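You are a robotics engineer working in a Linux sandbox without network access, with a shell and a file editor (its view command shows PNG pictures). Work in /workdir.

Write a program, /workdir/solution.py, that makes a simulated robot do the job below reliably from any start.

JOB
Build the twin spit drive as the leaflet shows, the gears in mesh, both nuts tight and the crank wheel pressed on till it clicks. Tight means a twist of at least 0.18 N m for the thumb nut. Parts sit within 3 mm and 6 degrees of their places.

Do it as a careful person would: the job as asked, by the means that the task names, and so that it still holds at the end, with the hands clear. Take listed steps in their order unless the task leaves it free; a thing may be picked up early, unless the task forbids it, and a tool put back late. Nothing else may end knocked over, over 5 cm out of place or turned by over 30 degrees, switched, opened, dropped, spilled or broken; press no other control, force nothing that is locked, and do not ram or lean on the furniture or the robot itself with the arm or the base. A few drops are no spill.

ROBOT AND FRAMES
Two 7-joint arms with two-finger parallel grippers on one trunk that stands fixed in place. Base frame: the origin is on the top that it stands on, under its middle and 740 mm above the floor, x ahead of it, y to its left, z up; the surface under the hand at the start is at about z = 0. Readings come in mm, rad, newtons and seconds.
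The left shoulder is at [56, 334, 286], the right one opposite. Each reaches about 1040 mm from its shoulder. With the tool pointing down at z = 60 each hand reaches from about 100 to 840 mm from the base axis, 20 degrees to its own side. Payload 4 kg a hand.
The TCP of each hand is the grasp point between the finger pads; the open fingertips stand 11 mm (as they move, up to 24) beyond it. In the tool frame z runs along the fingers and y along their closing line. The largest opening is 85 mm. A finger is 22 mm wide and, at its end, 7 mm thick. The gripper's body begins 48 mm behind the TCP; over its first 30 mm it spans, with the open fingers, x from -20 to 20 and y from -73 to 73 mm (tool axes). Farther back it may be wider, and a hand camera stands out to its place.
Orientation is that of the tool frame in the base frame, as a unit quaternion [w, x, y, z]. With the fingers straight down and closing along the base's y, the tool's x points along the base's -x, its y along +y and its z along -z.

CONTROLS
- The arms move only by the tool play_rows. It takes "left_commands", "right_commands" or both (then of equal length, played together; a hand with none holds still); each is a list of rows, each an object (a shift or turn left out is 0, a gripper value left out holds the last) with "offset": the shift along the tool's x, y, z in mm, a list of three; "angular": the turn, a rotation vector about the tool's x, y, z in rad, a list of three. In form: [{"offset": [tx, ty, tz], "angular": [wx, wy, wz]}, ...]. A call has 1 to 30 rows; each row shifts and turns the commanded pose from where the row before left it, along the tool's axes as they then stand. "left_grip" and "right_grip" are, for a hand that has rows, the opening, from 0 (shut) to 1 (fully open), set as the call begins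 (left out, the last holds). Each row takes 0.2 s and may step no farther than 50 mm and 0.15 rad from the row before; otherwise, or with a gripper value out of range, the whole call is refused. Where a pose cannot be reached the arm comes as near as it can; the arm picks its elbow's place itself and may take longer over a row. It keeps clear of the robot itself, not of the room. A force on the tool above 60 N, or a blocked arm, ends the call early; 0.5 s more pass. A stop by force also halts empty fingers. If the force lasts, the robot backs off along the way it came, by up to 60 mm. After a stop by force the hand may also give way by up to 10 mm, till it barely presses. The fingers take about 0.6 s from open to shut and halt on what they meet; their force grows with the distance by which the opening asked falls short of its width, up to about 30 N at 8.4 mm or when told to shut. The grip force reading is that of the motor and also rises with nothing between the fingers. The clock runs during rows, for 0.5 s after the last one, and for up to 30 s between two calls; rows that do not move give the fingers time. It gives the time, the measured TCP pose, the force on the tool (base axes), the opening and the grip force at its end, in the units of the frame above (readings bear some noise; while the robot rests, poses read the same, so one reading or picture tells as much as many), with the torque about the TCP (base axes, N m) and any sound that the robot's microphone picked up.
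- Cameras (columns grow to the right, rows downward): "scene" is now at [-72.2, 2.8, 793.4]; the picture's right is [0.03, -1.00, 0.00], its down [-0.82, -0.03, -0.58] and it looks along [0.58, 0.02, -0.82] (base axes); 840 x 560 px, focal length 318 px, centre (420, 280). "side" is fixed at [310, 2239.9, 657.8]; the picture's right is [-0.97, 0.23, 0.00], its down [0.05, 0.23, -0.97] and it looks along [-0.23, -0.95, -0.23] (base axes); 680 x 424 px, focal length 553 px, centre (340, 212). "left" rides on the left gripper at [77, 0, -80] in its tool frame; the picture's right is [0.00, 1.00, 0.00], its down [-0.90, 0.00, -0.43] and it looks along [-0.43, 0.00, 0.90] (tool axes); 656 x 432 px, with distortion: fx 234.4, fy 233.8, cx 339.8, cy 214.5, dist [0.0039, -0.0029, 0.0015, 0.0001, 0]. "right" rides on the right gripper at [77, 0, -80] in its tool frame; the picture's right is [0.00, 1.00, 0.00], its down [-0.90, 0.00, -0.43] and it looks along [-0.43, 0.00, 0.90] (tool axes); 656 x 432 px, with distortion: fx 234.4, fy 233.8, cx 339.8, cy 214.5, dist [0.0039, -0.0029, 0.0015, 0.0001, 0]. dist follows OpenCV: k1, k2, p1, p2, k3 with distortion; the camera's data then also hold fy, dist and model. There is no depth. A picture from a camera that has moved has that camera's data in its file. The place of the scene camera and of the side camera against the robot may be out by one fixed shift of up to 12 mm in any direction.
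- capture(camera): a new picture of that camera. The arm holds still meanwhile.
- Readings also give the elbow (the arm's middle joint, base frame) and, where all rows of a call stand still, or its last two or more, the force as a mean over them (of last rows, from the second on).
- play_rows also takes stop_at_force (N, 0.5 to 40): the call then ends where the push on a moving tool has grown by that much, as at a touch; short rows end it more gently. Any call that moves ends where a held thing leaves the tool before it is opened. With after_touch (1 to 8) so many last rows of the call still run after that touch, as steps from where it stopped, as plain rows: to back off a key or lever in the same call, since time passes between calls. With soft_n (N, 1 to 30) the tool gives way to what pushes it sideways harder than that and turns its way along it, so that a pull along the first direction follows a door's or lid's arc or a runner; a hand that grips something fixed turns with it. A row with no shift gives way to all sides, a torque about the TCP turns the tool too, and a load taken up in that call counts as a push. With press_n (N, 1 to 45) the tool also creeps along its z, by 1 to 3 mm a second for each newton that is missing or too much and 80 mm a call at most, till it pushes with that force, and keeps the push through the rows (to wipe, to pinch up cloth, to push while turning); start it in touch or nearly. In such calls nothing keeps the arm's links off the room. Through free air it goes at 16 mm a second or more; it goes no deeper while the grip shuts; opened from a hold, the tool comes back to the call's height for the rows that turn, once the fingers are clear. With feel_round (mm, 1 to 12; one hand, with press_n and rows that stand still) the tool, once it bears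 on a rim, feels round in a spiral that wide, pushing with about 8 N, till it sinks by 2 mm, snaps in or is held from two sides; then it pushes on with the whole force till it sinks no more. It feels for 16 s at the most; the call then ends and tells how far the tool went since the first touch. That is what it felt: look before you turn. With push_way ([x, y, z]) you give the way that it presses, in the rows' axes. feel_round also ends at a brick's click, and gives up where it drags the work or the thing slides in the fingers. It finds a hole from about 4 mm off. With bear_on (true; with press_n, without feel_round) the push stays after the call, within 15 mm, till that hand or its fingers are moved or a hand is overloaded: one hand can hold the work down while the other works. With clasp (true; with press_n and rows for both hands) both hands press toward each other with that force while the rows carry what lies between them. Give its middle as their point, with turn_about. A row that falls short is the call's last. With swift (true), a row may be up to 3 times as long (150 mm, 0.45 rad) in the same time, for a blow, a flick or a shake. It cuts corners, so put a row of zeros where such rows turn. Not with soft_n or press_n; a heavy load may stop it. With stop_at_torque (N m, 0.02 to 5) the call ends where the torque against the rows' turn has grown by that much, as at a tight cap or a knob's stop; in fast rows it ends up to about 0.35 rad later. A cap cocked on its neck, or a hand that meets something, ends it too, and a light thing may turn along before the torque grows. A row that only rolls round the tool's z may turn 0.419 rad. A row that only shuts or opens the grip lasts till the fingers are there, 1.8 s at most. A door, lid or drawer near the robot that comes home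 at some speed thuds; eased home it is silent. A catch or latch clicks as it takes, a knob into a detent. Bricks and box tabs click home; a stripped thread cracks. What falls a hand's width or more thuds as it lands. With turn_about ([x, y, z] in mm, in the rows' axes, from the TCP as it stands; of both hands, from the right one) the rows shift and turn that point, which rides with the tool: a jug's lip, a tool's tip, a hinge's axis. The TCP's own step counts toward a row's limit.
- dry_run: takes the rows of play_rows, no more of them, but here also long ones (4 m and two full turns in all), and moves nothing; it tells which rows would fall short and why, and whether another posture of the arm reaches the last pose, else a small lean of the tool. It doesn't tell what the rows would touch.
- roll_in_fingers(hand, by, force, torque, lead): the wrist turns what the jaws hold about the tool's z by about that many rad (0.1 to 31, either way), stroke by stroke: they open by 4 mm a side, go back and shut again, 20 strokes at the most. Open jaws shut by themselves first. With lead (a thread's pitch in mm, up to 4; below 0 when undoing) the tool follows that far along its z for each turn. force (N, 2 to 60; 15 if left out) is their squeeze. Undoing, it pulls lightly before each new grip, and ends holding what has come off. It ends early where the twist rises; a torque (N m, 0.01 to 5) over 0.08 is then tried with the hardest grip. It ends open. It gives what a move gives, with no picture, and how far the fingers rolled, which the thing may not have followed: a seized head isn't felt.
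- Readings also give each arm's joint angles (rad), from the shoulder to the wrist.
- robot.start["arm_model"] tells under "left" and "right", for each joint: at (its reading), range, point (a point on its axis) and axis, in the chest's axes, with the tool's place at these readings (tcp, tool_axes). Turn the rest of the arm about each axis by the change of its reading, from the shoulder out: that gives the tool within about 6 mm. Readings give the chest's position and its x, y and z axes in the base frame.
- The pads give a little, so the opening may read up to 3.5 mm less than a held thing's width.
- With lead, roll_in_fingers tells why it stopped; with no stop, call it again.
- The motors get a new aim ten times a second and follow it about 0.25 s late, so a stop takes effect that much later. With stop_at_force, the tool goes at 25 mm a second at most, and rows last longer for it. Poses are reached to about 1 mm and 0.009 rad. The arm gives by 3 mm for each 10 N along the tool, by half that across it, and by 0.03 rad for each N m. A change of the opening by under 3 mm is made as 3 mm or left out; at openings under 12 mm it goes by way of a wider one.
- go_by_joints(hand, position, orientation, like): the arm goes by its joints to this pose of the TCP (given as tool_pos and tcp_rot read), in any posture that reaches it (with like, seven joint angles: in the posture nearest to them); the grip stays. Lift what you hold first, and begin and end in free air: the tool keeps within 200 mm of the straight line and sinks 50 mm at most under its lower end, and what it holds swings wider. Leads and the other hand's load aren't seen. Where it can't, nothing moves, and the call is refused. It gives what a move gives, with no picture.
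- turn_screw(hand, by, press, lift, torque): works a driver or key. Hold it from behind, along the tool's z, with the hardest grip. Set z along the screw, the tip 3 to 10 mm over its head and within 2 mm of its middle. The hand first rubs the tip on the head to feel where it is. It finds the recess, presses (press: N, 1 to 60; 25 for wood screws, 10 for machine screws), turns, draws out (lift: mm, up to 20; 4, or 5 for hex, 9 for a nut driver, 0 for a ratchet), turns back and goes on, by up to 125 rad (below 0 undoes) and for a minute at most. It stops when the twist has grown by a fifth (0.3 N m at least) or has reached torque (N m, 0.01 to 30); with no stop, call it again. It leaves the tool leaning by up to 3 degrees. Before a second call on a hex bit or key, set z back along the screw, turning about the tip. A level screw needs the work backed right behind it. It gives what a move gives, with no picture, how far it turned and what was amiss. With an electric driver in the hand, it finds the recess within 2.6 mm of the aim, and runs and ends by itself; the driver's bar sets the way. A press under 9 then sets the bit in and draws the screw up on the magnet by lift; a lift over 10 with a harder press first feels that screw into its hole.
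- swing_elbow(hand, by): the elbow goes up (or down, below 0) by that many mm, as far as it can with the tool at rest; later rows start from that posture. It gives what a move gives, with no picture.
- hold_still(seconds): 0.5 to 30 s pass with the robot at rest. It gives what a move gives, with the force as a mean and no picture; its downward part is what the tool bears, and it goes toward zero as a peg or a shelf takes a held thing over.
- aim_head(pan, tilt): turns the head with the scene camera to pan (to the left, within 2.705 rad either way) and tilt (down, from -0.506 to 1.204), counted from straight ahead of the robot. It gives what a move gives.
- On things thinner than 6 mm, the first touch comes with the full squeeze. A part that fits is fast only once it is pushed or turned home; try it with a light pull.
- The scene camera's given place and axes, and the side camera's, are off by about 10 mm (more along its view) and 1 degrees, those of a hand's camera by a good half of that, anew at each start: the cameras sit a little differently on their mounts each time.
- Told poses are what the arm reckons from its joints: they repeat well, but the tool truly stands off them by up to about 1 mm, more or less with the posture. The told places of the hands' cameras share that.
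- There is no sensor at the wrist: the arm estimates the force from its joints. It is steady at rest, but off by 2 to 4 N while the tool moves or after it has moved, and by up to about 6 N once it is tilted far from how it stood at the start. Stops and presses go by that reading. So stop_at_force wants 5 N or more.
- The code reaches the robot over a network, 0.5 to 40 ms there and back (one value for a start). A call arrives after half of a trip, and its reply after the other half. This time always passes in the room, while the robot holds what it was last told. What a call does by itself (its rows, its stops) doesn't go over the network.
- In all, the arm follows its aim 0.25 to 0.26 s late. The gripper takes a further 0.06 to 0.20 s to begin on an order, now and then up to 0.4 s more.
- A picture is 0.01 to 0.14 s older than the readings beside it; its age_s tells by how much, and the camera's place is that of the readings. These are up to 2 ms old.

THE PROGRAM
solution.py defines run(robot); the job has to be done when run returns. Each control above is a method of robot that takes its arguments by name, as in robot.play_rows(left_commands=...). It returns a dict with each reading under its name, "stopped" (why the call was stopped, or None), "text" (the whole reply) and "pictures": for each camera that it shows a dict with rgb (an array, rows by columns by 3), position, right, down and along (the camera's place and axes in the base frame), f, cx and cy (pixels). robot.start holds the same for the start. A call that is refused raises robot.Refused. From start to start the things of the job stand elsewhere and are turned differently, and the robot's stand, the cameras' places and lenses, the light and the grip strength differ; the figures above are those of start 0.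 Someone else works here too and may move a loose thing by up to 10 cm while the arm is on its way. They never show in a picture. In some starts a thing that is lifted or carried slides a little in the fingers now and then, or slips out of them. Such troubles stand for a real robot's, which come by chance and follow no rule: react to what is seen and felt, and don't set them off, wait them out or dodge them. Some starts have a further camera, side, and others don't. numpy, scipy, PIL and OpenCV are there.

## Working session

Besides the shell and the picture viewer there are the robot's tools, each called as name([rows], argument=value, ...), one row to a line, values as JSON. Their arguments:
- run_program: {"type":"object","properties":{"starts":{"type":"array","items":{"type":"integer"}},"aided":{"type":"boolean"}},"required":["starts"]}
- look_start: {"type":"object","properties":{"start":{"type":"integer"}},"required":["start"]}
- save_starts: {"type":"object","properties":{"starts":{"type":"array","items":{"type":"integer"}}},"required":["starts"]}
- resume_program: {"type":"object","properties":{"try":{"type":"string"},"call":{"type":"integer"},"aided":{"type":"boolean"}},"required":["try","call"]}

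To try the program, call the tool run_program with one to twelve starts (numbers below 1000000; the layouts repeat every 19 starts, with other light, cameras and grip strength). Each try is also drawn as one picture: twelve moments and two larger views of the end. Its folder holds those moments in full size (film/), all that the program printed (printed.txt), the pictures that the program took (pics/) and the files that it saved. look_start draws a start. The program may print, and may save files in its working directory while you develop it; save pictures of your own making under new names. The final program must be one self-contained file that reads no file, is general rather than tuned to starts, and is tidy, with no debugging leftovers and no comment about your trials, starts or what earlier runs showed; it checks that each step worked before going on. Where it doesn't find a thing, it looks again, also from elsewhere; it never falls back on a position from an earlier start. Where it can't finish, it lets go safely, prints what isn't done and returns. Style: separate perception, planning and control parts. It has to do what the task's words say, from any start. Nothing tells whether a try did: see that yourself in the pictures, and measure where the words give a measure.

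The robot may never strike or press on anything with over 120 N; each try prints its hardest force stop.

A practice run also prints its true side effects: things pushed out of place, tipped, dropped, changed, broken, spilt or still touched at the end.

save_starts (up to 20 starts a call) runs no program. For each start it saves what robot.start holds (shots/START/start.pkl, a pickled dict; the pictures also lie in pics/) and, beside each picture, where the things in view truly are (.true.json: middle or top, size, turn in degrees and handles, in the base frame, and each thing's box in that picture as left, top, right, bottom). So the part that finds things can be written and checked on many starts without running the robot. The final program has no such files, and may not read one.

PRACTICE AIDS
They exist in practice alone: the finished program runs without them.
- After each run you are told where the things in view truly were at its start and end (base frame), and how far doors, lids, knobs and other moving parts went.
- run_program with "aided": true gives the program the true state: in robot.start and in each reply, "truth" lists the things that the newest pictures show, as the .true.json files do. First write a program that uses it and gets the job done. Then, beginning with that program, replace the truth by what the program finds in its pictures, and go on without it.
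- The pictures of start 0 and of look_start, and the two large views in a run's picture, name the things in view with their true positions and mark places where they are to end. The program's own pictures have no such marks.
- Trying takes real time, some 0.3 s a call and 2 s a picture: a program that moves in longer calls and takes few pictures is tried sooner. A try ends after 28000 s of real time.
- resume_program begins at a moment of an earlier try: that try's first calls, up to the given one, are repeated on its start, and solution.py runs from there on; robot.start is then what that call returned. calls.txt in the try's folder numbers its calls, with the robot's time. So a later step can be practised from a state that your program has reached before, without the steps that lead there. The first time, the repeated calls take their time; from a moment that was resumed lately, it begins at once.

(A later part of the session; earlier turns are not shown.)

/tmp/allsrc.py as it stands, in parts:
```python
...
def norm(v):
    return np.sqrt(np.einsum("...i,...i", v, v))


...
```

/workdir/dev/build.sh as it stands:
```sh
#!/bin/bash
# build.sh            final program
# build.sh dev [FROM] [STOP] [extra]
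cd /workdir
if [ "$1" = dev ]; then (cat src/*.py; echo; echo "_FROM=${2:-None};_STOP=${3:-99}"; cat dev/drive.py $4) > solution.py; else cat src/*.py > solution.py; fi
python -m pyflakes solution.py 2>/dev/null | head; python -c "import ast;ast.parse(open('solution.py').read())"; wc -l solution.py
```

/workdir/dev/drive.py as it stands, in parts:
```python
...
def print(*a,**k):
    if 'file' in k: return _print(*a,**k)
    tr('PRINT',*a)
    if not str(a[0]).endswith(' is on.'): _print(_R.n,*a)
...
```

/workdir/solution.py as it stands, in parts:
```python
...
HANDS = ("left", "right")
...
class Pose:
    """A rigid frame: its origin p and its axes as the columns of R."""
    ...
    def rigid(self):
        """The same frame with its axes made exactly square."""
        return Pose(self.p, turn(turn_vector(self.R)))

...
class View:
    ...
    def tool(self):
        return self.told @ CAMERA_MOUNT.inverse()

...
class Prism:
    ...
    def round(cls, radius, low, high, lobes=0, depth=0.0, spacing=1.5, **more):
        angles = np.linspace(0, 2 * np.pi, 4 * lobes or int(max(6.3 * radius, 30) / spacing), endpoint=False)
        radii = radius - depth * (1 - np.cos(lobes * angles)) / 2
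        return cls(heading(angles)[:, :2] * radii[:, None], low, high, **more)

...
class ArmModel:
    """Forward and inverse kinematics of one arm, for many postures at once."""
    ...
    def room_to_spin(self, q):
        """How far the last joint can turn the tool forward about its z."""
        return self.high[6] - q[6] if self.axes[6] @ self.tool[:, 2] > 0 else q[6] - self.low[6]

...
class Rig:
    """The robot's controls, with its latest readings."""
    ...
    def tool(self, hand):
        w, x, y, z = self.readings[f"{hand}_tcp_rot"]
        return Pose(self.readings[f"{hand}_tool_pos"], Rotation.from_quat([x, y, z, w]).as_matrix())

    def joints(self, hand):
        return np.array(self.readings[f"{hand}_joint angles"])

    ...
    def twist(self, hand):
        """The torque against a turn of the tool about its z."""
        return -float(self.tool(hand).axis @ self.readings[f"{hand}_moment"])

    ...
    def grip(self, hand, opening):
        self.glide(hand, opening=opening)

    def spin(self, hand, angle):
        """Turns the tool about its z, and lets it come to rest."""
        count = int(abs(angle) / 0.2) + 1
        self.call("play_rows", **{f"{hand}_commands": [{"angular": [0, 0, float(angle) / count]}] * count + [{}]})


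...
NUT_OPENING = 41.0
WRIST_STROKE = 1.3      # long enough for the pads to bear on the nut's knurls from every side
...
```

```bash
cd /workdir; cat > dev/end022.py <<'E'
import numpy as np
# plate (x,y,yaw), then parts: kind x y z
D={114:"469 -11 153|s 541 -43 36|i 425 -12 27|d 471 -8 40|i 495 -47 27|s 400 28 36|l 581 -63 28|l 360 48 28|b 470 -8 44 -27|n 581 -63 55|n 360 48 55|c 471 -8 70",
115:"497 196 -162|s 571 225 36|i 540 190 27|d 496 200 40|i 467 165 27|s 422 176 36|l 378 161 28|l 614 239 28|b 495 199 44 18|n 378 161 55|n 614 239 55|c 496 200 70",
116:"484 137 85|s 481 59 36|i 467 178 27|d 488 137 40|i 461 100 27|s 495 216 36|l 498 260 28|b 488 138 44 85|n 499 261 55|n 477 14 55|c 488 137 70",
117:"438 -178 -123|s 478 -110 36|i 476 -156 27|d 435 -175 40|i 433 -221 27|s 392 -241 36|l 503 -72 28|l 367 -279 28|b 435 -176 44 56|n 503 -72 55|n 367 -279 55|c 435 -175 70",
118:"505 45 165|s 582 28 36|i 538 15 27|d 506 49 40|i 462 36 27|s 430 69 36|l 387 81 28|l 626 16 28|b 507 48 44 -16|n 626 16 55|n 387 82 55|c 506 49 70",
119:"407 156 175|s 486 154 36|i 445 133 27|d 408 161 40|i 367 139 27|s 329 167 36|l 284 170 28|b 407 160 44 175|n 531 150 55|n 284 171 55|c 408 161 70",
120:"476 143 -92|s 475 222 36|i 494 103 27|d 472 143 40|i 498 181 27|s 469 65 36|l 468 20 28|l 476 267 28|b 473 142 44 88|n 477 267 55|n 467 20 55|c 472 143 70",
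121:"519 -156 71|s 497 -232 36|i 487 -187 27|d 524 -158 40|i 514 -112 27|s 550 -84 36|l 565 -41 28|l 482 -274 28|b 523 -158 44 71|n 482 -275 55|n 564 -41 55|c 524 -158 70",
122:"492 -12 164|s 569 -29 36|i 524 -42 27|d 492 -9 40|i 449 -21 27|s 417 13 36|l 612 -42 28|b 493 -9 44 164|n 373 25 55|n 612 -42 55|c 492 -9 70",
123:"441 84 175|s 519 81 36|i 400 68 27|d 442 88 40|i 478 61 27|s 363 95 36|l 317 100 28|l 564 76 28|b 441 88 44 -6|n 565 76 55|n 318 99 55|c 442 88 70",
124:"517 118 -54|s 467 179 36|i 510 162 27|d 514 116 40|i 556 98 27|s 560 52 36|b 515 116 44 126|n 586 16 55|n 440 216 55|c 514 116 70",
125:"458 43 140|s 521 -4 36|i 415 53 27|d 461 46 40|i 476 3 27|s 400 97 36|l 365 126 28|b 461 47 44 -40|n 365 125 55|n 556 -33 55|c 461 46 70"}
S=dict(d=([(0,-4)],40),s=([(78.6,-4),(-78.6,-4)],36),i=([(39.3,20),(-39.3,20)],27),l=([(124,-4),(-124,-4)],28),b=([(0,-4)],44),n=([(124,-4),(-124,-4)],55),c=([(0,-4)],70))
for k,v in D.items():
    f=v.split('|');x,y,a=map(float,f[0].split());t=np.radians(a);R=np.array([[np.cos(t),-np.sin(t)],[np.sin(t),np.cos(t)]])
    w=0;br=0
    for p in f[1:]:
        p=p.split();q=np.array(list(map(float,p[1:])));sp,z=S[p[0]]
        w=max(w,np.hypot(min(np.linalg.norm(R@s+[x,y]-q[:2]) for s in sp),q[2]-z))
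        if p[0]=='b': br=(q[3]-a+90)%180-90
    L=[l.split() for l in open(f'/workdir/runs/022_start{k}/calls.txt')]
    n=[l[3] for l in L];steps=[]
    for i in range(len(n)-1):
        if n[i].startswith('roll') and not n[i+1].startswith('roll'):
            j=i+1
            while n[j]=='play_rows': j+=1
            steps.append(j-i-1-8)
    print(k,'worst offset %.1f mm'%w,'bridge skew',br,'sleeves listed',v.count('|l'),'twist steps~',steps)
E
python dev/end022.py; for s in 114 115 116 117 118 119 120 121 122 123 124 125; do ls runs/022_start$s/pics/*.png | tail -1; done
```

```text
114 worst offset 1.0 mm bridge skew 0.0 sleeves listed 2 twist steps~ [4, 4]
115 worst offset 1.2 mm bridge skew 0.0 sleeves listed 2 twist steps~ [4, 4]
116 worst offset 1.3 mm bridge skew 0.0 sleeves listed 1 twist steps~ [2, 17]
117 worst offset 0.9 mm bridge skew -1.0 sleeves listed 2 twist steps~ [12, 12]
118 worst offset 1.3 mm bridge skew -1.0 sleeves listed 2 twist steps~ [15, 9]
119 worst offset 1.2 mm bridge skew 0.0 sleeves listed 1 twist steps~ [12, 26]
120 worst offset 1.5 mm bridge skew 0.0 sleeves listed 2 twist steps~ [13, 11]
121 worst offset 2.1 mm bridge skew 0.0 sleeves listed 2 twist steps~ [3, 92, 5]
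122 worst offset 1.4 mm bridge skew 0.0 sleeves listed 1 twist steps~ [27, 12]
123 worst offset 1.5 mm bridge skew -1.0 sleeves listed 2 twist steps~ [12, 21]
124 worst offset 1.3 mm bridge skew 0.0 sleeves listed 0 twist steps~ [5, 12]
125 worst offset 1.0 mm bridge skew 0.0 sleeves listed 1 twist steps~ [3, 6]
runs/022_start114/pics/324_left.png
runs/022_start115/pics/336_left.png
runs/022_start116/pics/307_left.png
runs/022_start117/pics/323_right.png
runs/022_start118/pics/321_left.png
runs/022_start119/pics/363_right.png
runs/022_start120/pics/329_left.png
runs/022_start121/pics/405_left.png
runs/022_start122/pics/326_left.png
runs/022_start123/pics/329_left.png
runs/022_start124/pics/324_left.png
runs/022_start125/pics/329_left.png
```

```bash
cd /workdir; for s in 119 122; do grep -n roll_in runs/022_start$s/calls.txt | cut -d: -f2; echo; done
cat > dev/twist_probe.py <<'E'


def run(robot):
    st = robot.start
    hand = min(HANDS, key=lambda h: st[f"{h}_tool_pos"][2])
    rig = Rig.__new__(Rig)
    rig.robot, rig.readings, rig.sounds = robot, dict(st), ""
    import pickle
    first = pickle.load(open("/workdir/shots/0/start.pkl", "rb"))
    chest = Pose(first["chest position"], np.transpose(first["chest axes"])).rigid()
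    rig.models = {h: ArmModel(first["arm_model"][h], chest) for h in HANDS}
    def nut():
        r = robot.capture(camera=hand)
        t = [t for t in r.get("truth", []) if "nut" in str(t.get("name", t))]
        p = np.array(rig.readings[f"{hand}_tool_pos"])
        t = min(t, key=lambda t: norm(np.array(t["middle"])[:2] - p[:2]), default=None)
        return t and (t["middle"], [v for k, v in t.items() if "turn" in k])
    rig.grip(hand, NUT_OPENING)
    rig.spin(hand, -max(WRIST_STROKE + 0.4 - rig.models[hand].room_to_spin(rig.joints(hand)), 0.2))
    print("nut after rolling", nut())
    idle = []
    for _ in range(3):
        rig.spin(hand, 0.07); idle.append(rig.twist(hand))
    rig.grip(hand, 0)
    out = []
    for _ in range(26):
        rig.spin(hand, 0.05); out.append(round(rig.twist(hand) - np.mean(idle), 2))
    print("grip N", rig.readings[f"{hand}_finger_force"], "idle", np.round(idle, 2), "tighten", *out)
    rig.grip(hand, NUT_OPENING)
    print("nut after tightening", nut())
    idle = []
    for _ in range(3):
        rig.spin(hand, -0.07); idle.append(rig.twist(hand))
    rig.grip(hand, 0)
    out = []
    for _ in range(26):
        rig.spin(hand, -0.04); out.append(round(np.mean(idle) - rig.twist(hand), 2))
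    print("idle", np.round(idle, 2), "undo", *out)
    rig.grip(hand, NUT_OPENING)
    print("nut after undoing", nut())
E
cat src/*.py dev/twist_probe.py > solution.py; python - <<'E'
import json,glob
print(json.load(open(glob.glob('/workdir/shots/0/pics/*right*.true.json')[0]))[:2] if glob.glob('/workdir/shots/0/pics/*right*.true.json') else glob.glob('/workdir/shots/0/*'))
E
```

```text
214 538.8 s roll_in_fingers
215 610.3 s roll_in_fingers
216 661.0 s roll_in_fingers
260 782.1 s roll_in_fingers
261 853.9 s roll_in_fingers
262 905.0 s roll_in_fingers

186 435.3 s roll_in_fingers
187 507.1 s roll_in_fingers
188 545.0 s roll_in_fingers
246 692.6 s roll_in_fingers
247 764.1 s roll_in_fingers
248 800.4 s roll_in_fingers
Traceback (most recent call last):
  File "<stdin>", line 2, in <module>
KeyError: slice(None, 2, None)
```

```bash
cd /workdir; python - <<'E'
import json,glob
print(str(json.load(open(glob.glob('/workdir/shots/0/pics/*right*.true.json')[0])))[:700])
E
sed -n 1,12p dev/tr.py
```

```text
{'time_s': 0.0, 'things': [{'name': 'spit drive plate', 'centre': [468.0, -11.0, 30.0], 'size': [290.0, 104.0, 60.0], 'yaw': 153.0, 'tilt': 0, 'foot_top_z': [0.0, 60.0], 'box': [305, 117, 431, 272]}, {'name': 'spit gear', 'centre': [507.0, -431.0, 31.0], 'size': [62.0, 62.0, 41.0], 'yaw': 54.0, 'tilt': 0, 'foot_top_z': [10.0, 51.0], 'box': [117, 210, 158, 240]}, {'name': 'idler gear', 'centre': [387.0, -394.0, 22.0], 'size': [41.0, 40.0, 24.0], 'yaw': -124.0, 'tilt': 0, 'foot_top_z': [10.0, 35.0], 'box': [120, 149, 149, 174]}, {'name': 'drive gear', 'centre': [442.0, -201.0, 35.0], 'size': [62.0, 62.0, 50.0], 'yaw': 113.0, 'tilt': 0, 'foot_top_z': [10.0, 60.0], 'box': [237, 174, 274, 209]}, 
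from logs import *
d,name,a,b='/workdir/runs/'+sys.argv[1],sys.argv[2],int(sys.argv[3]),int(sys.argv[4]);last=None;t=0
for r in records(d):
    if r[0]=='call' and a<=r[1]<=b:
        t=r[4].get('clock',t)
        o=[([round(x) for x in t['centre']],t.get('tilt'),t.get('yaw')) for t in r[4].get('truth',[]) if t['name'].startswith(name)]
        if o and o!=last: print(r[1],t,o);last=o
```

```bash
cd /workdir; sed -i 's/t\["middle"\]/t["centre"]/g; s/\[v for k, v in t.items() if "turn" in k\]/t["yaw"]/' dev/twist_probe.py; cat src/*.py dev/twist_probe.py > solution.py; python -m pyflakes solution.py
```

```text
python3.13: No module named pyflakes
```

resume_program(try="022_start122", call=188, aided=true)

```text
start 122: the program ran to its end; ended at 605 s after 67 calls; force stops 0; side effects: none; picture: runs/023_start122/film.png
truly, at the start (base frame, mm): spit drive plate middle [492.0, -13.0, 30.0], turned 164.0 degrees; spit gear middle [564.0, -441.0, 28.0], turned -168.0 degrees; idler gear middle [358.0, -352.0, 20.0], turned 178.0 degrees; drive gear middle [385.0, -224.0, 35.0], turned -31.0 degrees; idler gear middle [415.0, -430.0, 22.0], turned -78.0 degrees; spit gear middle [479.0, -280.0, 31.0], turned 178.0 degrees; spacer sleeve middle [521.0, 408.0, 23.0], turned 98.0 degrees; spacer sleeve middle [450.0, 387.0, 23.0], turned -15.0 degrees; bearing bridge middle [392.0, 276.0, 24.0], turned 99.0 degrees; thumb nut middle [512.0, 260.0, 17.0], turned 99.0 degrees; thumb nut middle [460.0, 186.0, 18.0], turned 126.0 degrees; crank wheel middle [477.0, 335.0, 27.0], turned 99.0 degrees; bridge board middle [449.0, 285.0, 10.0], turned 99.0 degrees; spit drive leaflet middle [174.0, 7.0, 133.0], turned 88.0 degrees; gear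 board middle [460.0, -312.0, 9.0], turned 90.0 degrees
truly, at the end (base frame, mm): spit drive plate middle [492.0, -12.0, 30.0], turned 164.0 degrees; spit gear middle [569.0, -30.0, 36.0], turned -124.0 degrees; idler gear middle [524.0, -42.0, 27.0], turned 79.0 degrees; drive gear middle [493.0, -9.0, 40.0], turned -46.0 degrees; idler gear middle [449.0, -21.0, 27.0], turned -46.0 degrees; spit gear middle [417.0, 13.0, 36.0], turned -126.0 degrees; spacer sleeve middle [612.0, -42.0, 28.0], turned 29.0 degrees; bearing bridge middle [493.0, -8.0, 44.0], turned 165.0 degrees; thumb nut middle [373.0, 25.0, 55.0], turned 105.0 degrees; thumb nut middle [460.0, 186.0, 18.0], turned 126.0 degrees; crank wheel middle [477.0, 335.0, 27.0], turned 99.0 degrees; spit drive leaflet middle [174.0, 7.0, 133.0], turned 88.0 degrees; bridge board middle [449.0, 285.0, 10.0], turned 99.0 degrees; green t-shirt middle [310.0, -633.0, 32.0], its own corners (two of the hem, then the upper outer ends) [[305.0, -554.0, 1.0], [314.0, -626.0, 1.0], [211.0, -682.0, 1.0], [386.0, -578.0, 1.0]], the middle of its top edge [287.0, -717.0, 5.0], 20% lying open; gear board middle [460.0, -312.0, 9.0], turned 90.0 degrees
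nut after rolling ([373.0, 25.0, 55.0], 84.0)
grip N 32.7 idle [ 0.15  0.11 -0.  ] tighten 0.14 0.08 -0.01 0.05 0.05 -0.07 -0.08 -0.12 -0.04 0.15 0.21 0.2 0.22 0.07 0.22 0.13 0.13 0.05 0.15 0.1 -0.02 -0.09 -0.14 0.09 0.08 0.21
nut after tightening ([373.0, 25.0, 55.0], 76.0)
idle [-0.06 -0.07 -0.05] undo 0.35 0.25 0.27 0.23 0.07 0.16 0.06 0.05 -0.09 -0.1 -0.14 -0.09 0.0 0.14 0.2 0.22 0.18 0.06 0.09 -0.05 -0.01 -0.08 -0.01 0.02 0.05 0.06
nut after undoing ([373.0, 25.0, 55.0], 105.0)
```

resume_program(try="022_start119", call=262, aided=true)

```text
start 119: the program ran to its end; ended at 965 s after 67 calls; force stops 0; side effects: none; picture: runs/024_start119/film.png
truly, at the start (base frame, mm): spit drive plate middle [407.0, 157.0, 30.0], turned 175.0 degrees; spit gear middle [859.0, 234.0, 27.0], turned 86.0 degrees; idler gear middle [835.0, 91.0, 22.0], turned -76.0 degrees; drive gear middle [764.0, 237.0, 35.0], turned -72.0 degrees; idler gear middle [626.0, 72.0, 22.0], turned 28.0 degrees; spit gear middle [647.0, 248.0, 31.0], turned 109.0 degrees; spacer sleeve middle [245.0, 166.0, 9.0], turned 91.0 degrees; spacer sleeve middle [42.0, 245.0, 23.0], turned -37.0 degrees; bearing bridge middle [85.0, 102.0, 24.0], turned 180.0 degrees; thumb nut middle [186.0, 239.0, 17.0], turned 67.0 degrees; thumb nut middle [22.0, 177.0, 17.0], turned 90.0 degrees; crank wheel middle [-39.0, 180.0, 27.0], turned -152.0 degrees; spit drive leaflet middle [391.0, -172.0, 133.0], turned -173.0 degrees; bridge board middle [85.0, 160.0, 10.0], turned 180.0 degrees
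truly, at the end (base frame, mm): spit drive plate middle [407.0, 156.0, 30.0], turned 175.0 degrees; spit gear middle [486.0, 154.0, 36.0], turned 0.0 degrees; idler gear middle [445.0, 133.0, 27.0], turned 125.0 degrees; drive gear middle [408.0, 160.0, 40.0], turned -35.0 degrees; idler gear middle [367.0, 139.0, 27.0], turned -2.0 degrees; spit gear middle [329.0, 167.0, 36.0], turned 156.0 degrees; spacer sleeve middle [284.0, 170.0, 28.0], turned -113.0 degrees; bearing bridge middle [407.0, 160.0, 44.0], turned 175.0 degrees; thumb nut middle [531.0, 150.0, 55.0], turned 47.0 degrees; thumb nut middle [284.0, 171.0, 55.0], turned 57.0 degrees; crank wheel middle [-39.0, 180.0, 27.0], turned -152.0 degrees; gear board middle [712.0, 160.0, 9.0], turned 180.0 degrees; spit drive leaflet middle [391.0, -172.0, 133.0], turned -173.0 degrees
nut after rolling ([531.0, 150.0, 55.0], 27.0)
grip N 26.0 idle [0.08 0.16 0.08] tighten 0.11 0.09 0.15 0.05 0.08 -0.11 -0.05 0.04 0.1 0.06 0.23 0.21 0.05 -0.03 0.06 -0.06 -0.1 -0.21 -0.21 -0.21 -0.19 -0.28 -0.19 0.12 0.23 0.15
nut after tightening ([531.0, 150.0, 55.0], 19.0)
idle [-0.12 -0.1  -0.09] undo 0.32 0.23 0.13 0.06 0.05 -0.05 -0.06 -0.11 -0.15 -0.23 -0.19 -0.3 -0.21 0.07 0.08 0.17 0.03 0.02 0.04 0.09 0.03 0.01 0.05 0.05 -0.0 -0.05
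nut after undoing ([531.0, 150.0, 55.0], 47.0)
```

```bash
cd /workdir; cat > dev/twist_probe.py <<'E'


def run(robot):
    import pickle
    st = robot.start
    hand = min(HANDS, key=lambda h: st[f"{h}_tool_pos"][2])
    rig = Rig.__new__(Rig)
    rig.robot, rig.readings, rig.sounds = robot, dict(st), ""
    first = pickle.load(open("/workdir/shots/0/start.pkl", "rb"))
    chest = Pose(first["chest position"], np.transpose(first["chest axes"])).rigid()
    rig.models = {h: ArmModel(first["arm_model"][h], chest) for h in HANDS}
    out = open("probe.txt", "w")
    def note(tag):
        r = robot.capture(camera=hand)
        t = [t for t in r.get("truth", []) if "nut" in t["name"]]
        p = np.array(rig.readings[f"{hand}_tool_pos"])
        t = min(t, key=lambda t: norm(np.array(t["centre"])[:2] - p[:2]), default=None)
        R = rig.readings
        print(tag, "tool %.1f" % np.degrees(rig.tool(hand).yaw), "j7 %.3f" % rig.joints(hand)[6], "nut", t and t["yaw"], t and t["centre"][2], "tw %.2f" % rig.twist(hand),
              "M", R[f"{hand}_moment"], "F", R[f"{hand}_force"], "w", R[f"{hand}_grip_width"], R[f"{hand}_finger_force"], p, file=out, flush=True)
    def sweep(tag, step, n):
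        for _ in range(n):
            rig.spin(hand, step); note(tag)
    rig.grip(hand, NUT_OPENING)
    rig.spin(hand, -max(WRIST_STROKE + 0.4 - rig.models[hand].room_to_spin(rig.joints(hand)), 0.2))
    note("open")
    sweep("idle", 0.07, 3)
    rig.grip(hand, 0); note("shut")
    sweep("on", 0.05, 26)
    rig.grip(hand, NUT_OPENING); note("open")
    sweep("idle-", -0.05, 26)
    sweep("idle+", 0.05, 26)
    rig.grip(hand, 0); note("shut")
    sweep("off", -0.05, 26)
    sweep("on", 0.05, 30)
    rig.grip(hand, NUT_OPENING); note("open")
E
cat src/*.py dev/twist_probe.py > solution.py
```

```text
(no output)
```

resume_program(try="022_start119", call=262, aided=true)

```text
start 119: the program ran to its end; ended at 1042 s after 285 calls; force stops 0; side effects: none; picture: runs/025_start119/film.png
truly, at the start (base frame, mm): spit drive plate middle [407.0, 157.0, 30.0], turned 175.0 degrees; spit gear middle [859.0, 234.0, 27.0], turned 86.0 degrees; idler gear middle [835.0, 91.0, 22.0], turned -76.0 degrees; drive gear middle [764.0, 237.0, 35.0], turned -72.0 degrees; idler gear middle [626.0, 72.0, 22.0], turned 28.0 degrees; spit gear middle [647.0, 248.0, 31.0], turned 109.0 degrees; spacer sleeve middle [245.0, 166.0, 9.0], turned 91.0 degrees; spacer sleeve middle [42.0, 245.0, 23.0], turned -37.0 degrees; bearing bridge middle [85.0, 102.0, 24.0], turned 180.0 degrees; thumb nut middle [186.0, 239.0, 17.0], turned 67.0 degrees; thumb nut middle [22.0, 177.0, 17.0], turned 90.0 degrees; crank wheel middle [-39.0, 180.0, 27.0], turned -152.0 degrees; spit drive leaflet middle [391.0, -172.0, 133.0], turned -173.0 degrees; bridge board middle [85.0, 160.0, 10.0], turned 180.0 degrees
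truly, at the end (base frame, mm): spit drive plate middle [407.0, 156.0, 30.0], turned 175.0 degrees; spit gear middle [486.0, 154.0, 36.0], turned 0.0 degrees; idler gear middle [445.0, 133.0, 27.0], turned 125.0 degrees; drive gear middle [408.0, 160.0, 40.0], turned -35.0 degrees; idler gear middle [367.0, 139.0, 27.0], turned -2.0 degrees; spit gear middle [329.0, 167.0, 36.0], turned 156.0 degrees; spacer sleeve middle [284.0, 170.0, 28.0], turned -113.0 degrees; bearing bridge middle [407.0, 160.0, 44.0], turned 175.0 degrees; thumb nut middle [531.0, 150.0, 55.0], turned 20.0 degrees; thumb nut middle [284.0, 171.0, 55.0], turned 57.0 degrees; crank wheel middle [-39.0, 180.0, 27.0], turned -152.0 degrees; gear board middle [712.0, 160.0, 9.0], turned 180.0 degrees; spit drive leaflet middle [391.0, -172.0, 133.0], turned -173.0 degrees
```

```bash
cd /workdir; cat $(ls -d runs/*_start119 | tail -1)/probe.txt | tr -d '[],' | cut -c1-130
```

```text
open tool -63.0 j7 0.557 nut 27.0 55.0 tw 0.05 M 0.32 0.16 0.05 F 0.3 -2.0 -0.1 w 40.6 0.2 531.  150.4  76.5
idle tool -67.0 j7 0.611 nut 27.0 55.0 tw 0.06 M 0.17 0.33 0.06 F 1.5 -0.8 -0.9 w 40.6 0.0 531.  150.2  76.8
idle tool -70.7 j7 0.661 nut 27.0 55.0 tw 0.13 M 0.27 0.31 0.13 F 0.8 -0.9 -0.6 w 40.6 0.0 531.  150.2  77. 
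idle tool -74.7 j7 0.719 nut 27.0 55.0 tw 0.06 M 0.18 0.3 0.06 F 0.6 -0.9 -1.0 w 40.6 0.1 531. 150.  77.
shut tool -74.7 j7 0.719 nut 27.0 55.0 tw 0.07 M 0.17 0.47 0.07 F 0.8 -1.1 -0.4 w 27.5 25.4 530.9 150.   77.1
on tool -77.7 j7 0.761 nut 27.0 55.0 tw 0.28 M 0.34 0.57 0.28 F 0.9 -2.5 0.9 w 28.2 26.2 530.8 150.2  77.1
on tool -80.3 j7 0.799 nut 27.0 55.0 tw 0.25 M 0.4 0.14 0.25 F -0.3 -2.5 0.6 w 28.2 26.0 530.8 150.3  77.1
on tool -83.1 j7 0.836 nut 27.0 55.0 tw 0.25 M 0.31 0.09 0.25 F 0.1 -2.2 -1.3 w 28.2 25.8 530.8 150.5  77.1
on tool -86.0 j7 0.876 nut 27.0 55.0 tw 0.15 M 0.05 0.19 0.15 F -0.1 -0.4 0.8 w 28.2 25.4 530.8 150.3  77.1
on tool -89.0 j7 0.918 nut 27.0 55.0 tw 0.20 M 0.1 0.28 0.2 F 1.3 -1.8 -0.4 w 27.5 25.8 530.8 150.3  77.1
on tool -91.8 j7 0.958 nut 27.0 55.0 tw 0.10 M 0.15 0.17 0.1 F -0.2 -0.3 -0.7 w 27.5 26.1 530.8 150.5  77.1
on tool -94.9 j7 1.000 nut 27.0 55.0 tw 0.10 M 0.28 0.19 0.1 F 0.6 -1.7 -1.5 w 27.2 26.1 530.8 150.3  77.1
on tool -97.5 j7 1.037 nut 27.0 55.0 tw 0.20 M 0.32 0.06 0.2 F -0.5 -1.8 -1.1 w 26.9 25.4 530.9 150.5  77.1
on tool -100.2 j7 1.073 nut 26.0 55.0 tw 0.22 M 0.45 0.13 0.22 F 0.7 -3.0 -1.3 w 26.9 25.7 530.8 150.2  77.1
on tool -102.9 j7 1.114 nut 25.0 55.0 tw 0.34 M 0.32 0.06 0.34 F -1.4 -1.3 1.3 w 26.9 25.3 530.9 150.4  77.1
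on tool -105.7 j7 1.152 nut 23.0 55.0 tw 0.24 M 0.22 -0.11 0.24 F -1.3 -0.9 -0.7 w 26.9 25.7 530.9 150.5  77.1
on tool -108.6 j7 1.192 nut 21.0 55.0 tw 0.37 M 0.29 0.11 0.37 F 0.3 -1.4 -0.3 w 27.2 25.7 530.9 150.4  77.1
on tool -111.4 j7 1.234 nut 20.0 55.0 tw 0.29 M 0.3 0.34 0.29 F 0.6 -0.6 1.4 w 27.2 25.6 531.1 150.7  77.1
on tool -114.5 j7 1.278 nut 20.0 55.0 tw 0.28 M 0.31 0.03 0.28 F -0.5 -2.1 0.6 w 27.5 25.9 530.9 150.2  77. 
on tool -117.2 j7 1.316 nut 20.0 55.0 tw 0.21 M 0.12 0.17 0.21 F 0.5 0.2 1.0 w 27.5 25.6 531.1 150.7  77. 
on tool -120.2 j7 1.356 nut 20.0 55.0 tw 0.24 M 0.06 0.12 0.24 F 0.0 0.1 0.5 w 28.2 25.6 531.  150.4  77. 
on tool -123.1 j7 1.398 nut 20.0 55.0 tw 0.30 M 0.29 0.17 0.3 F -0.6 -1.3 1.9 w 28.2 25.6 530.8 150.1  77. 
on tool -126.0 j7 1.440 nut 20.0 55.0 tw 0.20 M 0.22 -0.1 0.2 F 0.0 -1.7 -0.9 w 28.2 25.4 531.2 150.5  77. 
on tool -128.9 j7 1.482 nut 20.0 55.0 tw 0.13 M 0.21 0.24 0.13 F 0.9 -1.6 -0.8 w 28.2 25.9 531.1 150.4  77. 
on tool -131.7 j7 1.524 nut 20.0 55.0 tw 0.07 M 0.25 0.06 0.07 F 0.3 -1.5 0.3 w 27.5 26.0 531.3 150.7  77. 
on tool -134.7 j7 1.562 nut 20.0 55.0 tw -0.10 M 0.14 0.03 -0.1 F 0.3 -2.3 0.0 w 27.5 26.1 531.  150.3  77. 
on tool -137.7 j7 1.606 nut 20.0 55.0 tw -0.11 M 0.38 0.19 -0.11 F 0.2 -1.5 0.8 w 27.2 26.3 531.  150.3  77. 
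on tool -140.4 j7 1.644 nut 20.0 55.0 tw -0.07 M 0.49 0.22 -0.07 F 0.5 -2.1 0.4 w 26.9 25.9 531.1 150.4  77.1
on tool -143.2 j7 1.684 nut 19.0 55.0 tw 0.20 M 0.2 0.09 0.2 F 0.0 -1.3 -0.3 w 26.9 25.4 531.  150.2  77.1
on tool -145.6 j7 1.719 nut 19.0 55.0 tw 0.30 M 0.35 0.26 0.3 F 0.2 -2.0 0.3 w 26.9 25.8 531.  150.3  77.1
on tool -148.4 j7 1.763 nut 19.0 55.0 tw 0.29 M 0.32 0.25 0.29 F -0.1 -1.4 1.0 w 27.2 26.3 531.1 150.3  77. 
open tool -149.1 j7 1.772 nut 19.0 55.0 tw -0.08 M 0.3 0.25 -0.08 F 0.3 -1.3 -0.1 w 41.3 0.0 531.1 150.2  77. 
idle- tool -146.6 j7 1.735 nut 19.0 55.0 tw -0.06 M 0.11 0.13 -0.06 F 0.0 -0.7 -0.9 w 41.3 0.1 531.  150.2  76.9
idle- tool -143.7 j7 1.693 nut 19.0 55.0 tw -0.02 M 0.07 0.17 -0.02 F 0.1 -0.1 -1.0 w 41.3 0.0 531.  150.3  76.9
idle- tool -140.5 j7 1.648 nut 19.0 55.0 tw -0.02 M 0.11 0.09 -0.02 F -0.2 -0.9 -0.1 w 41.3 0.1 531.  150.5  76.7
idle- tool -137.8 j7 1.607 nut 19.0 55.0 tw -0.02 M 0.01 0.08 -0.02 F -0.1 -0.2 -0.9 w 41.3 0.0 531.  150.4  76.6
idle- tool -135.0 j7 1.569 nut 19.0 55.0 tw -0.05 M 0.19 0.12 -0.05 F 0.2 -1.6 0.1 w 41.3 0.0 531.  150.5  76.4
idle- tool -132.1 j7 1.527 nut 19.0 55.0 tw 0.04 M 0.19 0.1 0.04 F -0.2 -1.4 0.2 w 41.3 0.1 531.  150.7  76.3
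idle- tool -129.4 j7 1.489 nut 19.0 55.0 tw 0.02 M 0.33 0.15 0.02 F -0.1 -2.1 -0.4 w 41.3 0.0 530.9 150.3  76.9
idle- tool -126.6 j7 1.449 nut 19.0 55.0 tw 0.06 M 0.15 0.04 0.06 F -0.7 -1.0 -0.8 w 41.3 0.1 530.8 150.4  76.5
idle- tool -123.4 j7 1.401 nut 19.0 55.0 tw 0.10 M 0.13 0.03 0.1 F -0.2 -1.0 -0.5 w 41.3 0.0 530.8 150.6  76.4
idle- tool -120.9 j7 1.367 nut 19.0 55.0 tw 0.06 M 0.25 0.06 0.06 F -0.2 -1.8 0.0 w 41.3 0.2 530.9 150.6  76.5
idle- tool -117.6 j7 1.318 nut 19.0 55.0 tw -0.09 M 0.09 -0.02 -0.09 F -0.6 -0.4 0.2 w 41.3 0.0 530.8 150.2  76.9
idle- tool -114.9 j7 1.279 nut 19.0 55.0 tw -0.02 M 0.39 0.28 -0.02 F 1.4 -2.4 -0.8 w 41.3 0.0 530.5 150.3  76.5
idle- tool -112.0 j7 1.241 nut 19.0 55.0 tw 0.02 M 0.06 -0.11 0.02 F -0.6 -0.6 0.3 w 41.3 0.0 530.8 150.5  76.4
idle- tool -109.4 j7 1.204 nut 19.0 55.0 tw 0.02 M 0.15 0.03 0.02 F 0.2 -1.8 -0.6 w 41.3 0.0 530.8 150.5  77. 
idle- tool -106.6 j7 1.162 nut 19.0 55.0 tw 0.09 M -0.1 0.11 0.09 F 0.5 0.4 -1.5 w 41.3 0.0 530.6 150.5  76.7
idle- tool -103.3 j7 1.117 nut 19.0 55.0 tw -0.05 M -0.12 0.13 -0.05 F 0.3 0.1 0.1 w 41.3 0.1 530.7 150.7  76.5
idle- tool -100.9 j7 1.082 nut 19.0 55.0 tw 0.01 M 0.11 0.01 0.01 F -0.1 -0.9 -0.3 w 41.3 0.1 530.7 150.6  76.6
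idle- tool -97.5 j7 1.035 nut 19.0 55.0 tw 0.02 M 0.25 -0.01 0.02 F -0.3 -1.5 -1.1 w 41.3 0.0 530.8 151.1  76.5
idle- tool -94.8 j7 0.997 nut 19.0 55.0 tw -0.04 M 0.25 0.1 -0.04 F 0.5 -1.0 0.0 w 41.3 0.1 531.  150.6  77.1
idle- tool -92.1 j7 0.960 nut 19.0 55.0 tw -0.08 M 0.13 0.23 -0.08 F 2.0 -0.3 -0.7 w 41.3 0.0 530.5 151.1  76.5
idle- tool -89.4 j7 0.922 nut 19.0 55.0 tw -0.09 M 0.18 0.06 -0.09 F 0.3 -0.8 -0.7 w 41.3 0.0 530.8 151.1  77.3
idle- tool -86.3 j7 0.878 nut 19.0 55.0 tw -0.07 M 0.32 0.01 -0.07 F -0.1 -1.6 -1.0 w 41.3 0.0 530.8 151.2  77. 
idle- tool -83.5 j7 0.840 nut 19.0 55.0 tw -0.06 M 0.1 0.15 -0.06 F 0.4 -0.3 0.6 w 41.3 0.0 530.3 150.1  76.9
idle- tool -80.8 j7 0.799 nut 19.0 55.0 tw -0.01 M 0.12 0.28 -0.01 F 1.5 -0.4 0.1 w 41.3 0.1 530.3 150.2  76.9
idle- tool -77.7 j7 0.757 nut 19.0 55.0 tw -0.05 M 0.2 0.3 -0.05 F 0.9 -0.8 0.6 w 41.3 0.1 530.2 150.2  76.7
idle- tool -75.0 j7 0.719 nut 19.0 55.0 tw -0.10 M 0.12 0.18 -0.1 F -0.1 -0.7 0.1 w 41.3 0.0 530.3 150.4  76.7
idle+ tool -77.7 j7 0.757 nut 19.0 55.0 tw -0.10 M 0.12 0.31 -0.1 F 0.8 -1.2 -2.0 w 41.3 0.2 530.2 150.2  76.8
idle+ tool -80.5 j7 0.794 nut 19.0 55.0 tw -0.08 M 0.16 0.2 -0.08 F -0.4 -1.5 -0.5 w 41.3 0.0 530.3 150.1  76.9
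idle+ tool -83.4 j7 0.836 nut 19.0 55.0 tw 0.00 M 0.08 0.1 0.0 F 0.2 -1.3 -0.6 w 41.3 0.1 530.7 151.1  76.6
idle+ tool -86.5 j7 0.880 nut 19.0 55.0 tw -0.03 M 0.15 0.2 -0.03 F 0.5 -1.6 -1.1 w 41.3 0.1 530.7 150.8  76.6
idle+ tool -89.2 j7 0.918 nut 19.0 55.0 tw -0.00 M 0.14 -0.06 0.0 F -1.0 -0.7 -1.3 w 41.3 0.0 530.6 150.7  76.5
idle+ tool -91.9 j7 0.956 nut 19.0 55.0 tw -0.01 M 0.2 0.15 -0.01 F 0.6 -1.5 1.0 w 41.3 0.0 530.6 150.6  76.5
idle+ tool -94.6 j7 0.995 nut 19.0 55.0 tw 0.05 M 0.13 0.21 0.05 F 0.8 -0.7 -1.1 w 41.3 0.1 530.8 150.7  76.5
idle+ tool -97.7 j7 1.037 nut 19.0 55.0 tw 0.04 M 0.27 -0.05 0.04 F -0.7 -1.1 -0.7 w 41.3 0.1 530.9 150.6  76.5
idle+ tool -100.6 j7 1.075 nut 19.0 55.0 tw 0.03 M 0.07 0.28 0.03 F 1.0 0.2 -1.4 w 41.3 0.0 530.8 150.4  77. 
idle+ tool -103.3 j7 1.117 nut 19.0 55.0 tw 0.06 M 0.19 0.16 0.06 F 0.1 -0.9 -0.7 w 41.3 0.1 531.1 150.9  77. 
idle+ tool -106.4 j7 1.161 nut 19.0 55.0 tw 0.06 M 0.29 0.23 0.06 F 0.4 -1.3 -0.2 w 41.3 0.1 530.9 150.9  77.1
idle+ tool -109.1 j7 1.199 nut 19.0 55.0 tw -0.09 M 0.05 0.35 -0.09 F 1.0 0.1 -0.1 w 41.3 0.0 530.8 150.7  77. 
idle+ tool -111.9 j7 1.237 nut 19.0 55.0 tw -0.08 M 0.21 0.37 -0.08 F 0.4 -1.1 -0.6 w 41.3 0.1 530.9 150.6  77.1
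idle+ tool -114.7 j7 1.278 nut 19.0 55.0 tw -0.10 M -0.04 0.22 -0.1 F -0.1 0.4 -1.4 w 41.3 0.1 530.9 150.5  77.2
idle+ tool -117.9 j7 1.323 nut 19.0 55.0 tw -0.08 M 0.25 0.34 -0.08 F 0.9 -1.4 -0.1 w 41.3 0.2 531.  150.8  77.1
idle+ tool -120.4 j7 1.358 nut 19.0 55.0 tw -0.05 M 0.44 0.25 -0.05 F 0.3 -2.3 0.0 w 41.3 0.2 530.9 150.6  77. 
idle+ tool -123.5 j7 1.403 nut 19.0 55.0 tw -0.11 M 0.24 0.2 -0.11 F 0.5 -1.4 -0.4 w 41.3 0.0 530.9 150.3  77. 
idle+ tool -126.1 j7 1.438 nut 19.0 55.0 tw -0.09 M 0.15 0.13 -0.09 F -0.1 -1.3 0.2 w 41.3 0.1 530.8 150.3  76.9
idle+ tool -129.4 j7 1.487 nut 19.0 55.0 tw 0.00 M 0.27 0.18 0.0 F 0.1 -1.8 -1.1 w 41.3 0.0 531.  151.   76.6
idle+ tool -132.0 j7 1.525 nut 19.0 55.0 tw 0.01 M 0.3 0.33 0.01 F 1.1 -1.5 0.1 w 41.3 0.0 531.  150.9  76.7
idle+ tool -134.9 j7 1.566 nut 19.0 55.0 tw 0.05 M 0.04 0.25 0.05 F 0.5 0.1 -0.5 w 41.3 0.0 531.  150.7  76.7
idle+ tool -137.5 j7 1.604 nut 19.0 55.0 tw 0.06 M 0.33 0.18 0.06 F 0.6 -1.9 -0.9 w 41.3 0.1 531.  150.6  76.8
idle+ tool -140.5 j7 1.646 nut 19.0 55.0 tw -0.01 M 0.25 0.17 -0.01 F 1.3 -1.4 -0.7 w 41.3 0.0 531.  150.6  76.7
idle+ tool -143.5 j7 1.689 nut 19.0 55.0 tw 0.04 M 0.13 0.19 0.04 F 0.8 -1.0 0.2 w 41.3 0.1 531.1 150.4  76.9
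idle+ tool -146.2 j7 1.728 nut 19.0 55.0 tw 0.00 M 0.24 0.03 0.0 F -0.2 -1.4 -0.8 w 41.3 0.0 531.  150.4  76.7
idle+ tool -149.4 j7 1.775 nut 19.0 55.0 tw 0.03 M 0.1 0.11 0.03 F 0.5 -1.2 -1.1 w 41.3 0.0 531.3 151.2  76.9
shut tool -149.3 j7 1.775 nut 19.0 55.0 tw 0.09 M 0.18 0.14 0.09 F 1.3 -2.5 -1.1 w 27.2 26.0 531.4 150.6  76.8
off tool -146.4 j7 1.731 nut 19.0 55.0 tw 0.03 M -0.07 0.28 0.03 F 1.1 -1.9 -0.4 w 27.2 25.7 531.  150.4  76.8
off tool -143.8 j7 1.695 nut 19.0 55.0 tw -0.12 M 0.38 0.17 -0.12 F 0.6 -1.9 -1.6 w 26.9 25.7 531.3 150.6  76.8
off tool -141.1 j7 1.656 nut 19.0 55.0 tw -0.16 M 0.1 0.38 -0.16 F 1.0 0.6 -0.2 w 26.9 25.4 531.3 150.6  76.8
off tool -138.2 j7 1.614 nut 22.0 55.0 tw -0.35 M 0.28 0.02 -0.35 F 1.0 -1.5 -0.6 w 26.9 25.4 531.3 150.6  76.8
off tool -135.5 j7 1.574 nut 24.0 55.0 tw -0.19 M 0.51 0.31 -0.19 F 0.7 -0.8 0.8 w 26.9 25.8 531.3 150.6  76.8
off tool -132.4 j7 1.529 nut 28.0 55.0 tw -0.27 M 0.27 -0.14 -0.27 F -0.5 -2.2 -0.7 w 26.9 26.0 531.3 150.6  76.7
off tool -129.3 j7 1.485 nut 31.0 55.0 tw -0.27 M 0.2 0.22 -0.27 F 0.4 0.8 0.1 w 26.9 26.4 531.3 150.7  76.7
off tool -126.6 j7 1.449 nut 33.0 55.0 tw -0.31 M 0.42 0.07 -0.31 F -0.4 -1.4 1.2 w 26.9 26.8 531.3 150.7  76.7
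off tool -123.6 j7 1.405 nut 36.0 55.0 tw -0.18 M 0.3 0.21 -0.18 F 0.3 -0.8 0.3 w 26.9 25.9 531.2 150.7  76.7
off tool -120.9 j7 1.367 nut 39.0 55.0 tw -0.23 M 0.3 0.21 -0.23 F 0.5 -1.1 -0.5 w 26.9 25.9 531.2 150.7  76.7
off tool -117.9 j7 1.323 nut 42.0 55.0 tw -0.12 M 0.27 0.06 -0.12 F -0.4 -1.6 0.7 w 26.9 26.0 531.2 150.7  76.7
off tool -115.1 j7 1.283 nut 45.0 55.0 tw -0.16 M 0.29 0.02 -0.16 F -0.6 -0.9 -0.1 w 26.9 25.7 531.2 150.7  76.8
off tool -112.0 j7 1.239 nut 48.0 55.0 tw -0.15 M 0.45 0.1 -0.15 F 0.0 -1.9 0.0 w 26.9 25.4 531.1 150.7  76.8
off tool -109.1 j7 1.197 nut 51.0 55.0 tw -0.16 M 0.37 0.04 -0.16 F -0.2 -1.9 0.0 w 26.9 25.7 531.1 150.7  76.8
off tool -106.3 j7 1.157 nut 54.0 55.0 tw -0.04 M 0.36 0.03 -0.04 F -0.4 -2.0 0.0 w 26.9 25.8 531.1 150.7  76.8
off tool -103.8 j7 1.121 nut 56.0 55.0 tw -0.01 M 0.36 0.16 -0.01 F 0.8 -2.3 -1.0 w 26.9 26.0 531.1 150.7  76.8
off tool -100.7 j7 1.077 nut 59.0 55.0 tw 0.04 M 0.17 0.14 0.04 F 0.0 -1.0 -0.5 w 26.9 26.1 531.  150.7  76.8
off tool -97.5 j7 1.033 nut 62.0 55.0 tw -0.05 M 0.17 0.21 -0.05 F 0.0 -1.5 -0.6 w 26.9 25.9 531.  150.7  76.8
off tool -95.1 j7 0.998 nut 65.0 55.0 tw -0.04 M 0.09 0.31 -0.04 F 1.1 -1.0 0.4 w 26.9 25.6 531.  150.7  76.8
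off tool -91.9 j7 0.953 nut 68.0 55.0 tw -0.01 M 0.02 0.14 -0.01 F -0.4 -0.5 -0.3 w 26.9 25.8 531.  150.7  76.8
off tool -89.4 j7 0.918 nut 70.0 55.0 tw -0.07 M 0.14 0.19 -0.07 F 0.2 -1.5 -0.3 w 26.9 25.5 530.9 150.7  76.9
off tool -86.6 j7 0.878 nut 73.0 55.0 tw -0.18 M -0.07 0.08 -0.18 F -0.7 -0.3 1.0 w 26.9 25.6 530.9 150.6  76.9
off tool -83.4 j7 0.833 nut 76.0 55.0 tw -0.09 M 0.05 0.13 -0.09 F -0.2 -1.4 0.5 w 26.9 25.5 530.9 150.6  76.9
off tool -80.9 j7 0.798 nut 79.0 55.0 tw -0.09 M 0.08 0.06 -0.09 F -0.6 -0.7 1.3 w 26.9 25.9 530.9 150.6  76.9
off tool -77.8 j7 0.757 nut 82.0 55.0 tw -0.05 M 0.32 0.07 -0.05 F -0.5 -2.4 0.1 w 26.9 26.1 530.9 150.7  76.9
off tool -75.0 j7 0.719 nut 85.0 55.0 tw -0.02 M 0.07 0.31 -0.02 F 0.4 -1.3 -0.5 w 26.9 26.1 530.9 150.7  76.9
on tool -77.5 j7 0.754 nut 83.0 55.0 tw 0.00 M 0.11 0.25 0.0 F 0.7 -1.1 -1.0 w 26.9 26.0 530.9 150.7  76.9
on tool -80.8 j7 0.799 nut 79.0 55.0 tw -0.13 M 0.13 0.25 -0.13 F 1.1 -1.6 -0.1 w 26.9 25.4 531.  150.7  76.9
on tool -83.4 j7 0.836 nut 77.0 55.0 tw -0.03 M 0.05 0.14 -0.03 F 0.0 -1.2 -1.9 w 26.9 25.7 531.  150.7  76.9
on tool -86.2 j7 0.874 nut 74.0 55.0 tw -0.07 M 0.01 0.37 -0.07 F 1.1 -0.2 -0.2 w 26.9 25.8 531.  150.7  76.9
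on tool -89.2 j7 0.918 nut 71.0 55.0 tw -0.06 M 0.04 0.33 -0.06 F 1.4 -0.6 -1.4 w 26.9 25.4 531.  150.7  76.9
on tool -91.9 j7 0.955 nut 68.0 55.0 tw -0.01 M 0.17 0.27 -0.01 F 1.1 -1.6 -0.8 w 26.9 25.5 531.  150.7  76.9
on tool -94.9 j7 0.997 nut 65.0 55.0 tw 0.01 M 0.14 0.26 0.01 F 0.4 -0.9 -0.3 w 26.9 25.9 531.1 150.7  76.8
on tool -97.5 j7 1.035 nut 63.0 55.0 tw 0.00 M 0.27 0.24 0.0 F 0.7 -1.3 -0.4 w 26.9 25.7 531.1 150.7  76.8
on tool -100.4 j7 1.075 nut 60.0 55.0 tw 0.05 M 0.14 0.33 0.05 F 1.5 -0.2 0.0 w 26.9 25.3 531.1 150.7  76.8
on tool -103.5 j7 1.121 nut 57.0 55.0 tw 0.03 M 0.15 0.11 0.03 F -0.1 -1.7 -0.3 w 26.9 25.3 531.2 150.7  76.8
on tool -106.0 j7 1.155 nut 54.0 55.0 tw 0.06 M 0.24 0.06 0.06 F -0.1 -1.8 -0.5 w 26.9 25.4 531.2 150.7  76.8
on tool -109.2 j7 1.199 nut 51.0 55.0 tw 0.03 M 0.19 0.14 0.03 F 0.4 -1.7 -0.5 w 26.9 26.0 531.2 150.7  76.8
on tool -111.8 j7 1.237 nut 48.0 55.0 tw -0.01 M 0.16 0.19 -0.01 F 1.0 -1.2 -0.3 w 26.9 25.7 531.2 150.6  76.8
on tool -114.8 j7 1.279 nut 45.0 55.0 tw -0.05 M 0.35 0.07 -0.05 F -0.2 -2.0 0.1 w 26.9 25.9 531.2 150.6  76.8
on tool -117.5 j7 1.318 nut 43.0 55.0 tw -0.13 M 0.3 0.15 -0.13 F -0.2 -2.3 -0.1 w 26.9 25.4 531.3 150.6  76.8
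on tool -120.7 j7 1.361 nut 40.0 55.0 tw -0.06 M 0.08 0.24 -0.06 F 0.5 -0.9 -0.1 w 26.9 25.5 531.3 150.6  76.8
on tool -123.2 j7 1.398 nut 37.0 55.0 tw -0.07 M -0.02 0.22 -0.07 F 0.4 -0.5 1.9 w 26.9 26.5 531.3 150.6  76.8
on tool -126.1 j7 1.438 nut 35.0 55.0 tw -0.05 M 0.1 0.04 -0.05 F -0.9 -1.4 0.7 w 26.9 25.2 531.3 150.6  76.8
on tool -128.8 j7 1.477 nut 32.0 55.0 tw -0.01 M 0.13 -0.1 -0.01 F -0.9 -2.0 -0.6 w 26.9 26.1 531.3 150.6  76.8
on tool -131.7 j7 1.518 nut 30.0 55.0 tw 0.11 M 0.05 0.3 0.11 F 1.1 -1.7 0.1 w 26.2 25.6 531.4 150.6  76.8
on tool -134.6 j7 1.559 nut 28.0 55.0 tw 0.19 M 0.03 0.24 0.19 F 0.4 -0.7 0.5 w 26.9 25.4 531.5 150.7  76.7
on tool -137.2 j7 1.595 nut 26.0 55.0 tw 0.16 M 0.1 0.06 0.16 F 2.0 -2.3 0.7 w 26.9 25.7 531.3 150.6  76.8
on tool -140.1 j7 1.637 nut 24.0 55.0 tw 0.23 M 0.11 0.27 0.23 F 0.4 -1.6 0.3 w 26.9 26.0 531.3 150.6  76.8
on tool -142.9 j7 1.677 nut 22.0 55.0 tw 0.33 M 0.15 0.14 0.33 F -0.3 -2.7 0.2 w 26.9 25.8 531.3 150.5  76.8
on tool -145.6 j7 1.716 nut 21.0 55.0 tw 0.26 M 0.19 0.18 0.26 F 1.1 -2.6 0.3 w 27.2 26.0 531.5 150.6  76.7
on tool -148.7 j7 1.758 nut 20.0 55.0 tw 0.29 M 0.02 0.22 0.29 F 3.6 -2.4 -0.5 w 27.5 26.0 531.  150.4  76.7
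on tool -151.8 j7 1.805 nut 20.0 55.0 tw 0.34 M 0.45 0.27 0.34 F 1.0 -2.5 1.1 w 27.5 25.5 530.9 150.2  76.7
on tool -154.6 j7 1.848 nut 20.0 55.0 tw 0.29 M -0.06 0.04 0.29 F 0.7 0.2 0.4 w 28.2 25.5 531.4 150.5  76.7
on tool -157.6 j7 1.888 nut 20.0 55.0 tw 0.15 M 0.28 0.06 0.15 F -0.9 -1.7 -0.6 w 28.2 26.2 530.9 150.2  76.7
on tool -160.4 j7 1.932 nut 20.0 55.0 tw 0.23 M 0.3 0.28 0.23 F 1.3 -1.5 0.5 w 28.2 25.6 531.4 150.5  76.6
open tool -160.4 j7 1.932 nut 20.0 55.0 tw 0.04 M 0.27 0.17 0.04 F -0.1 -0.8 0.2 w 41.3 0.0 530.2 150.8  76.7
```

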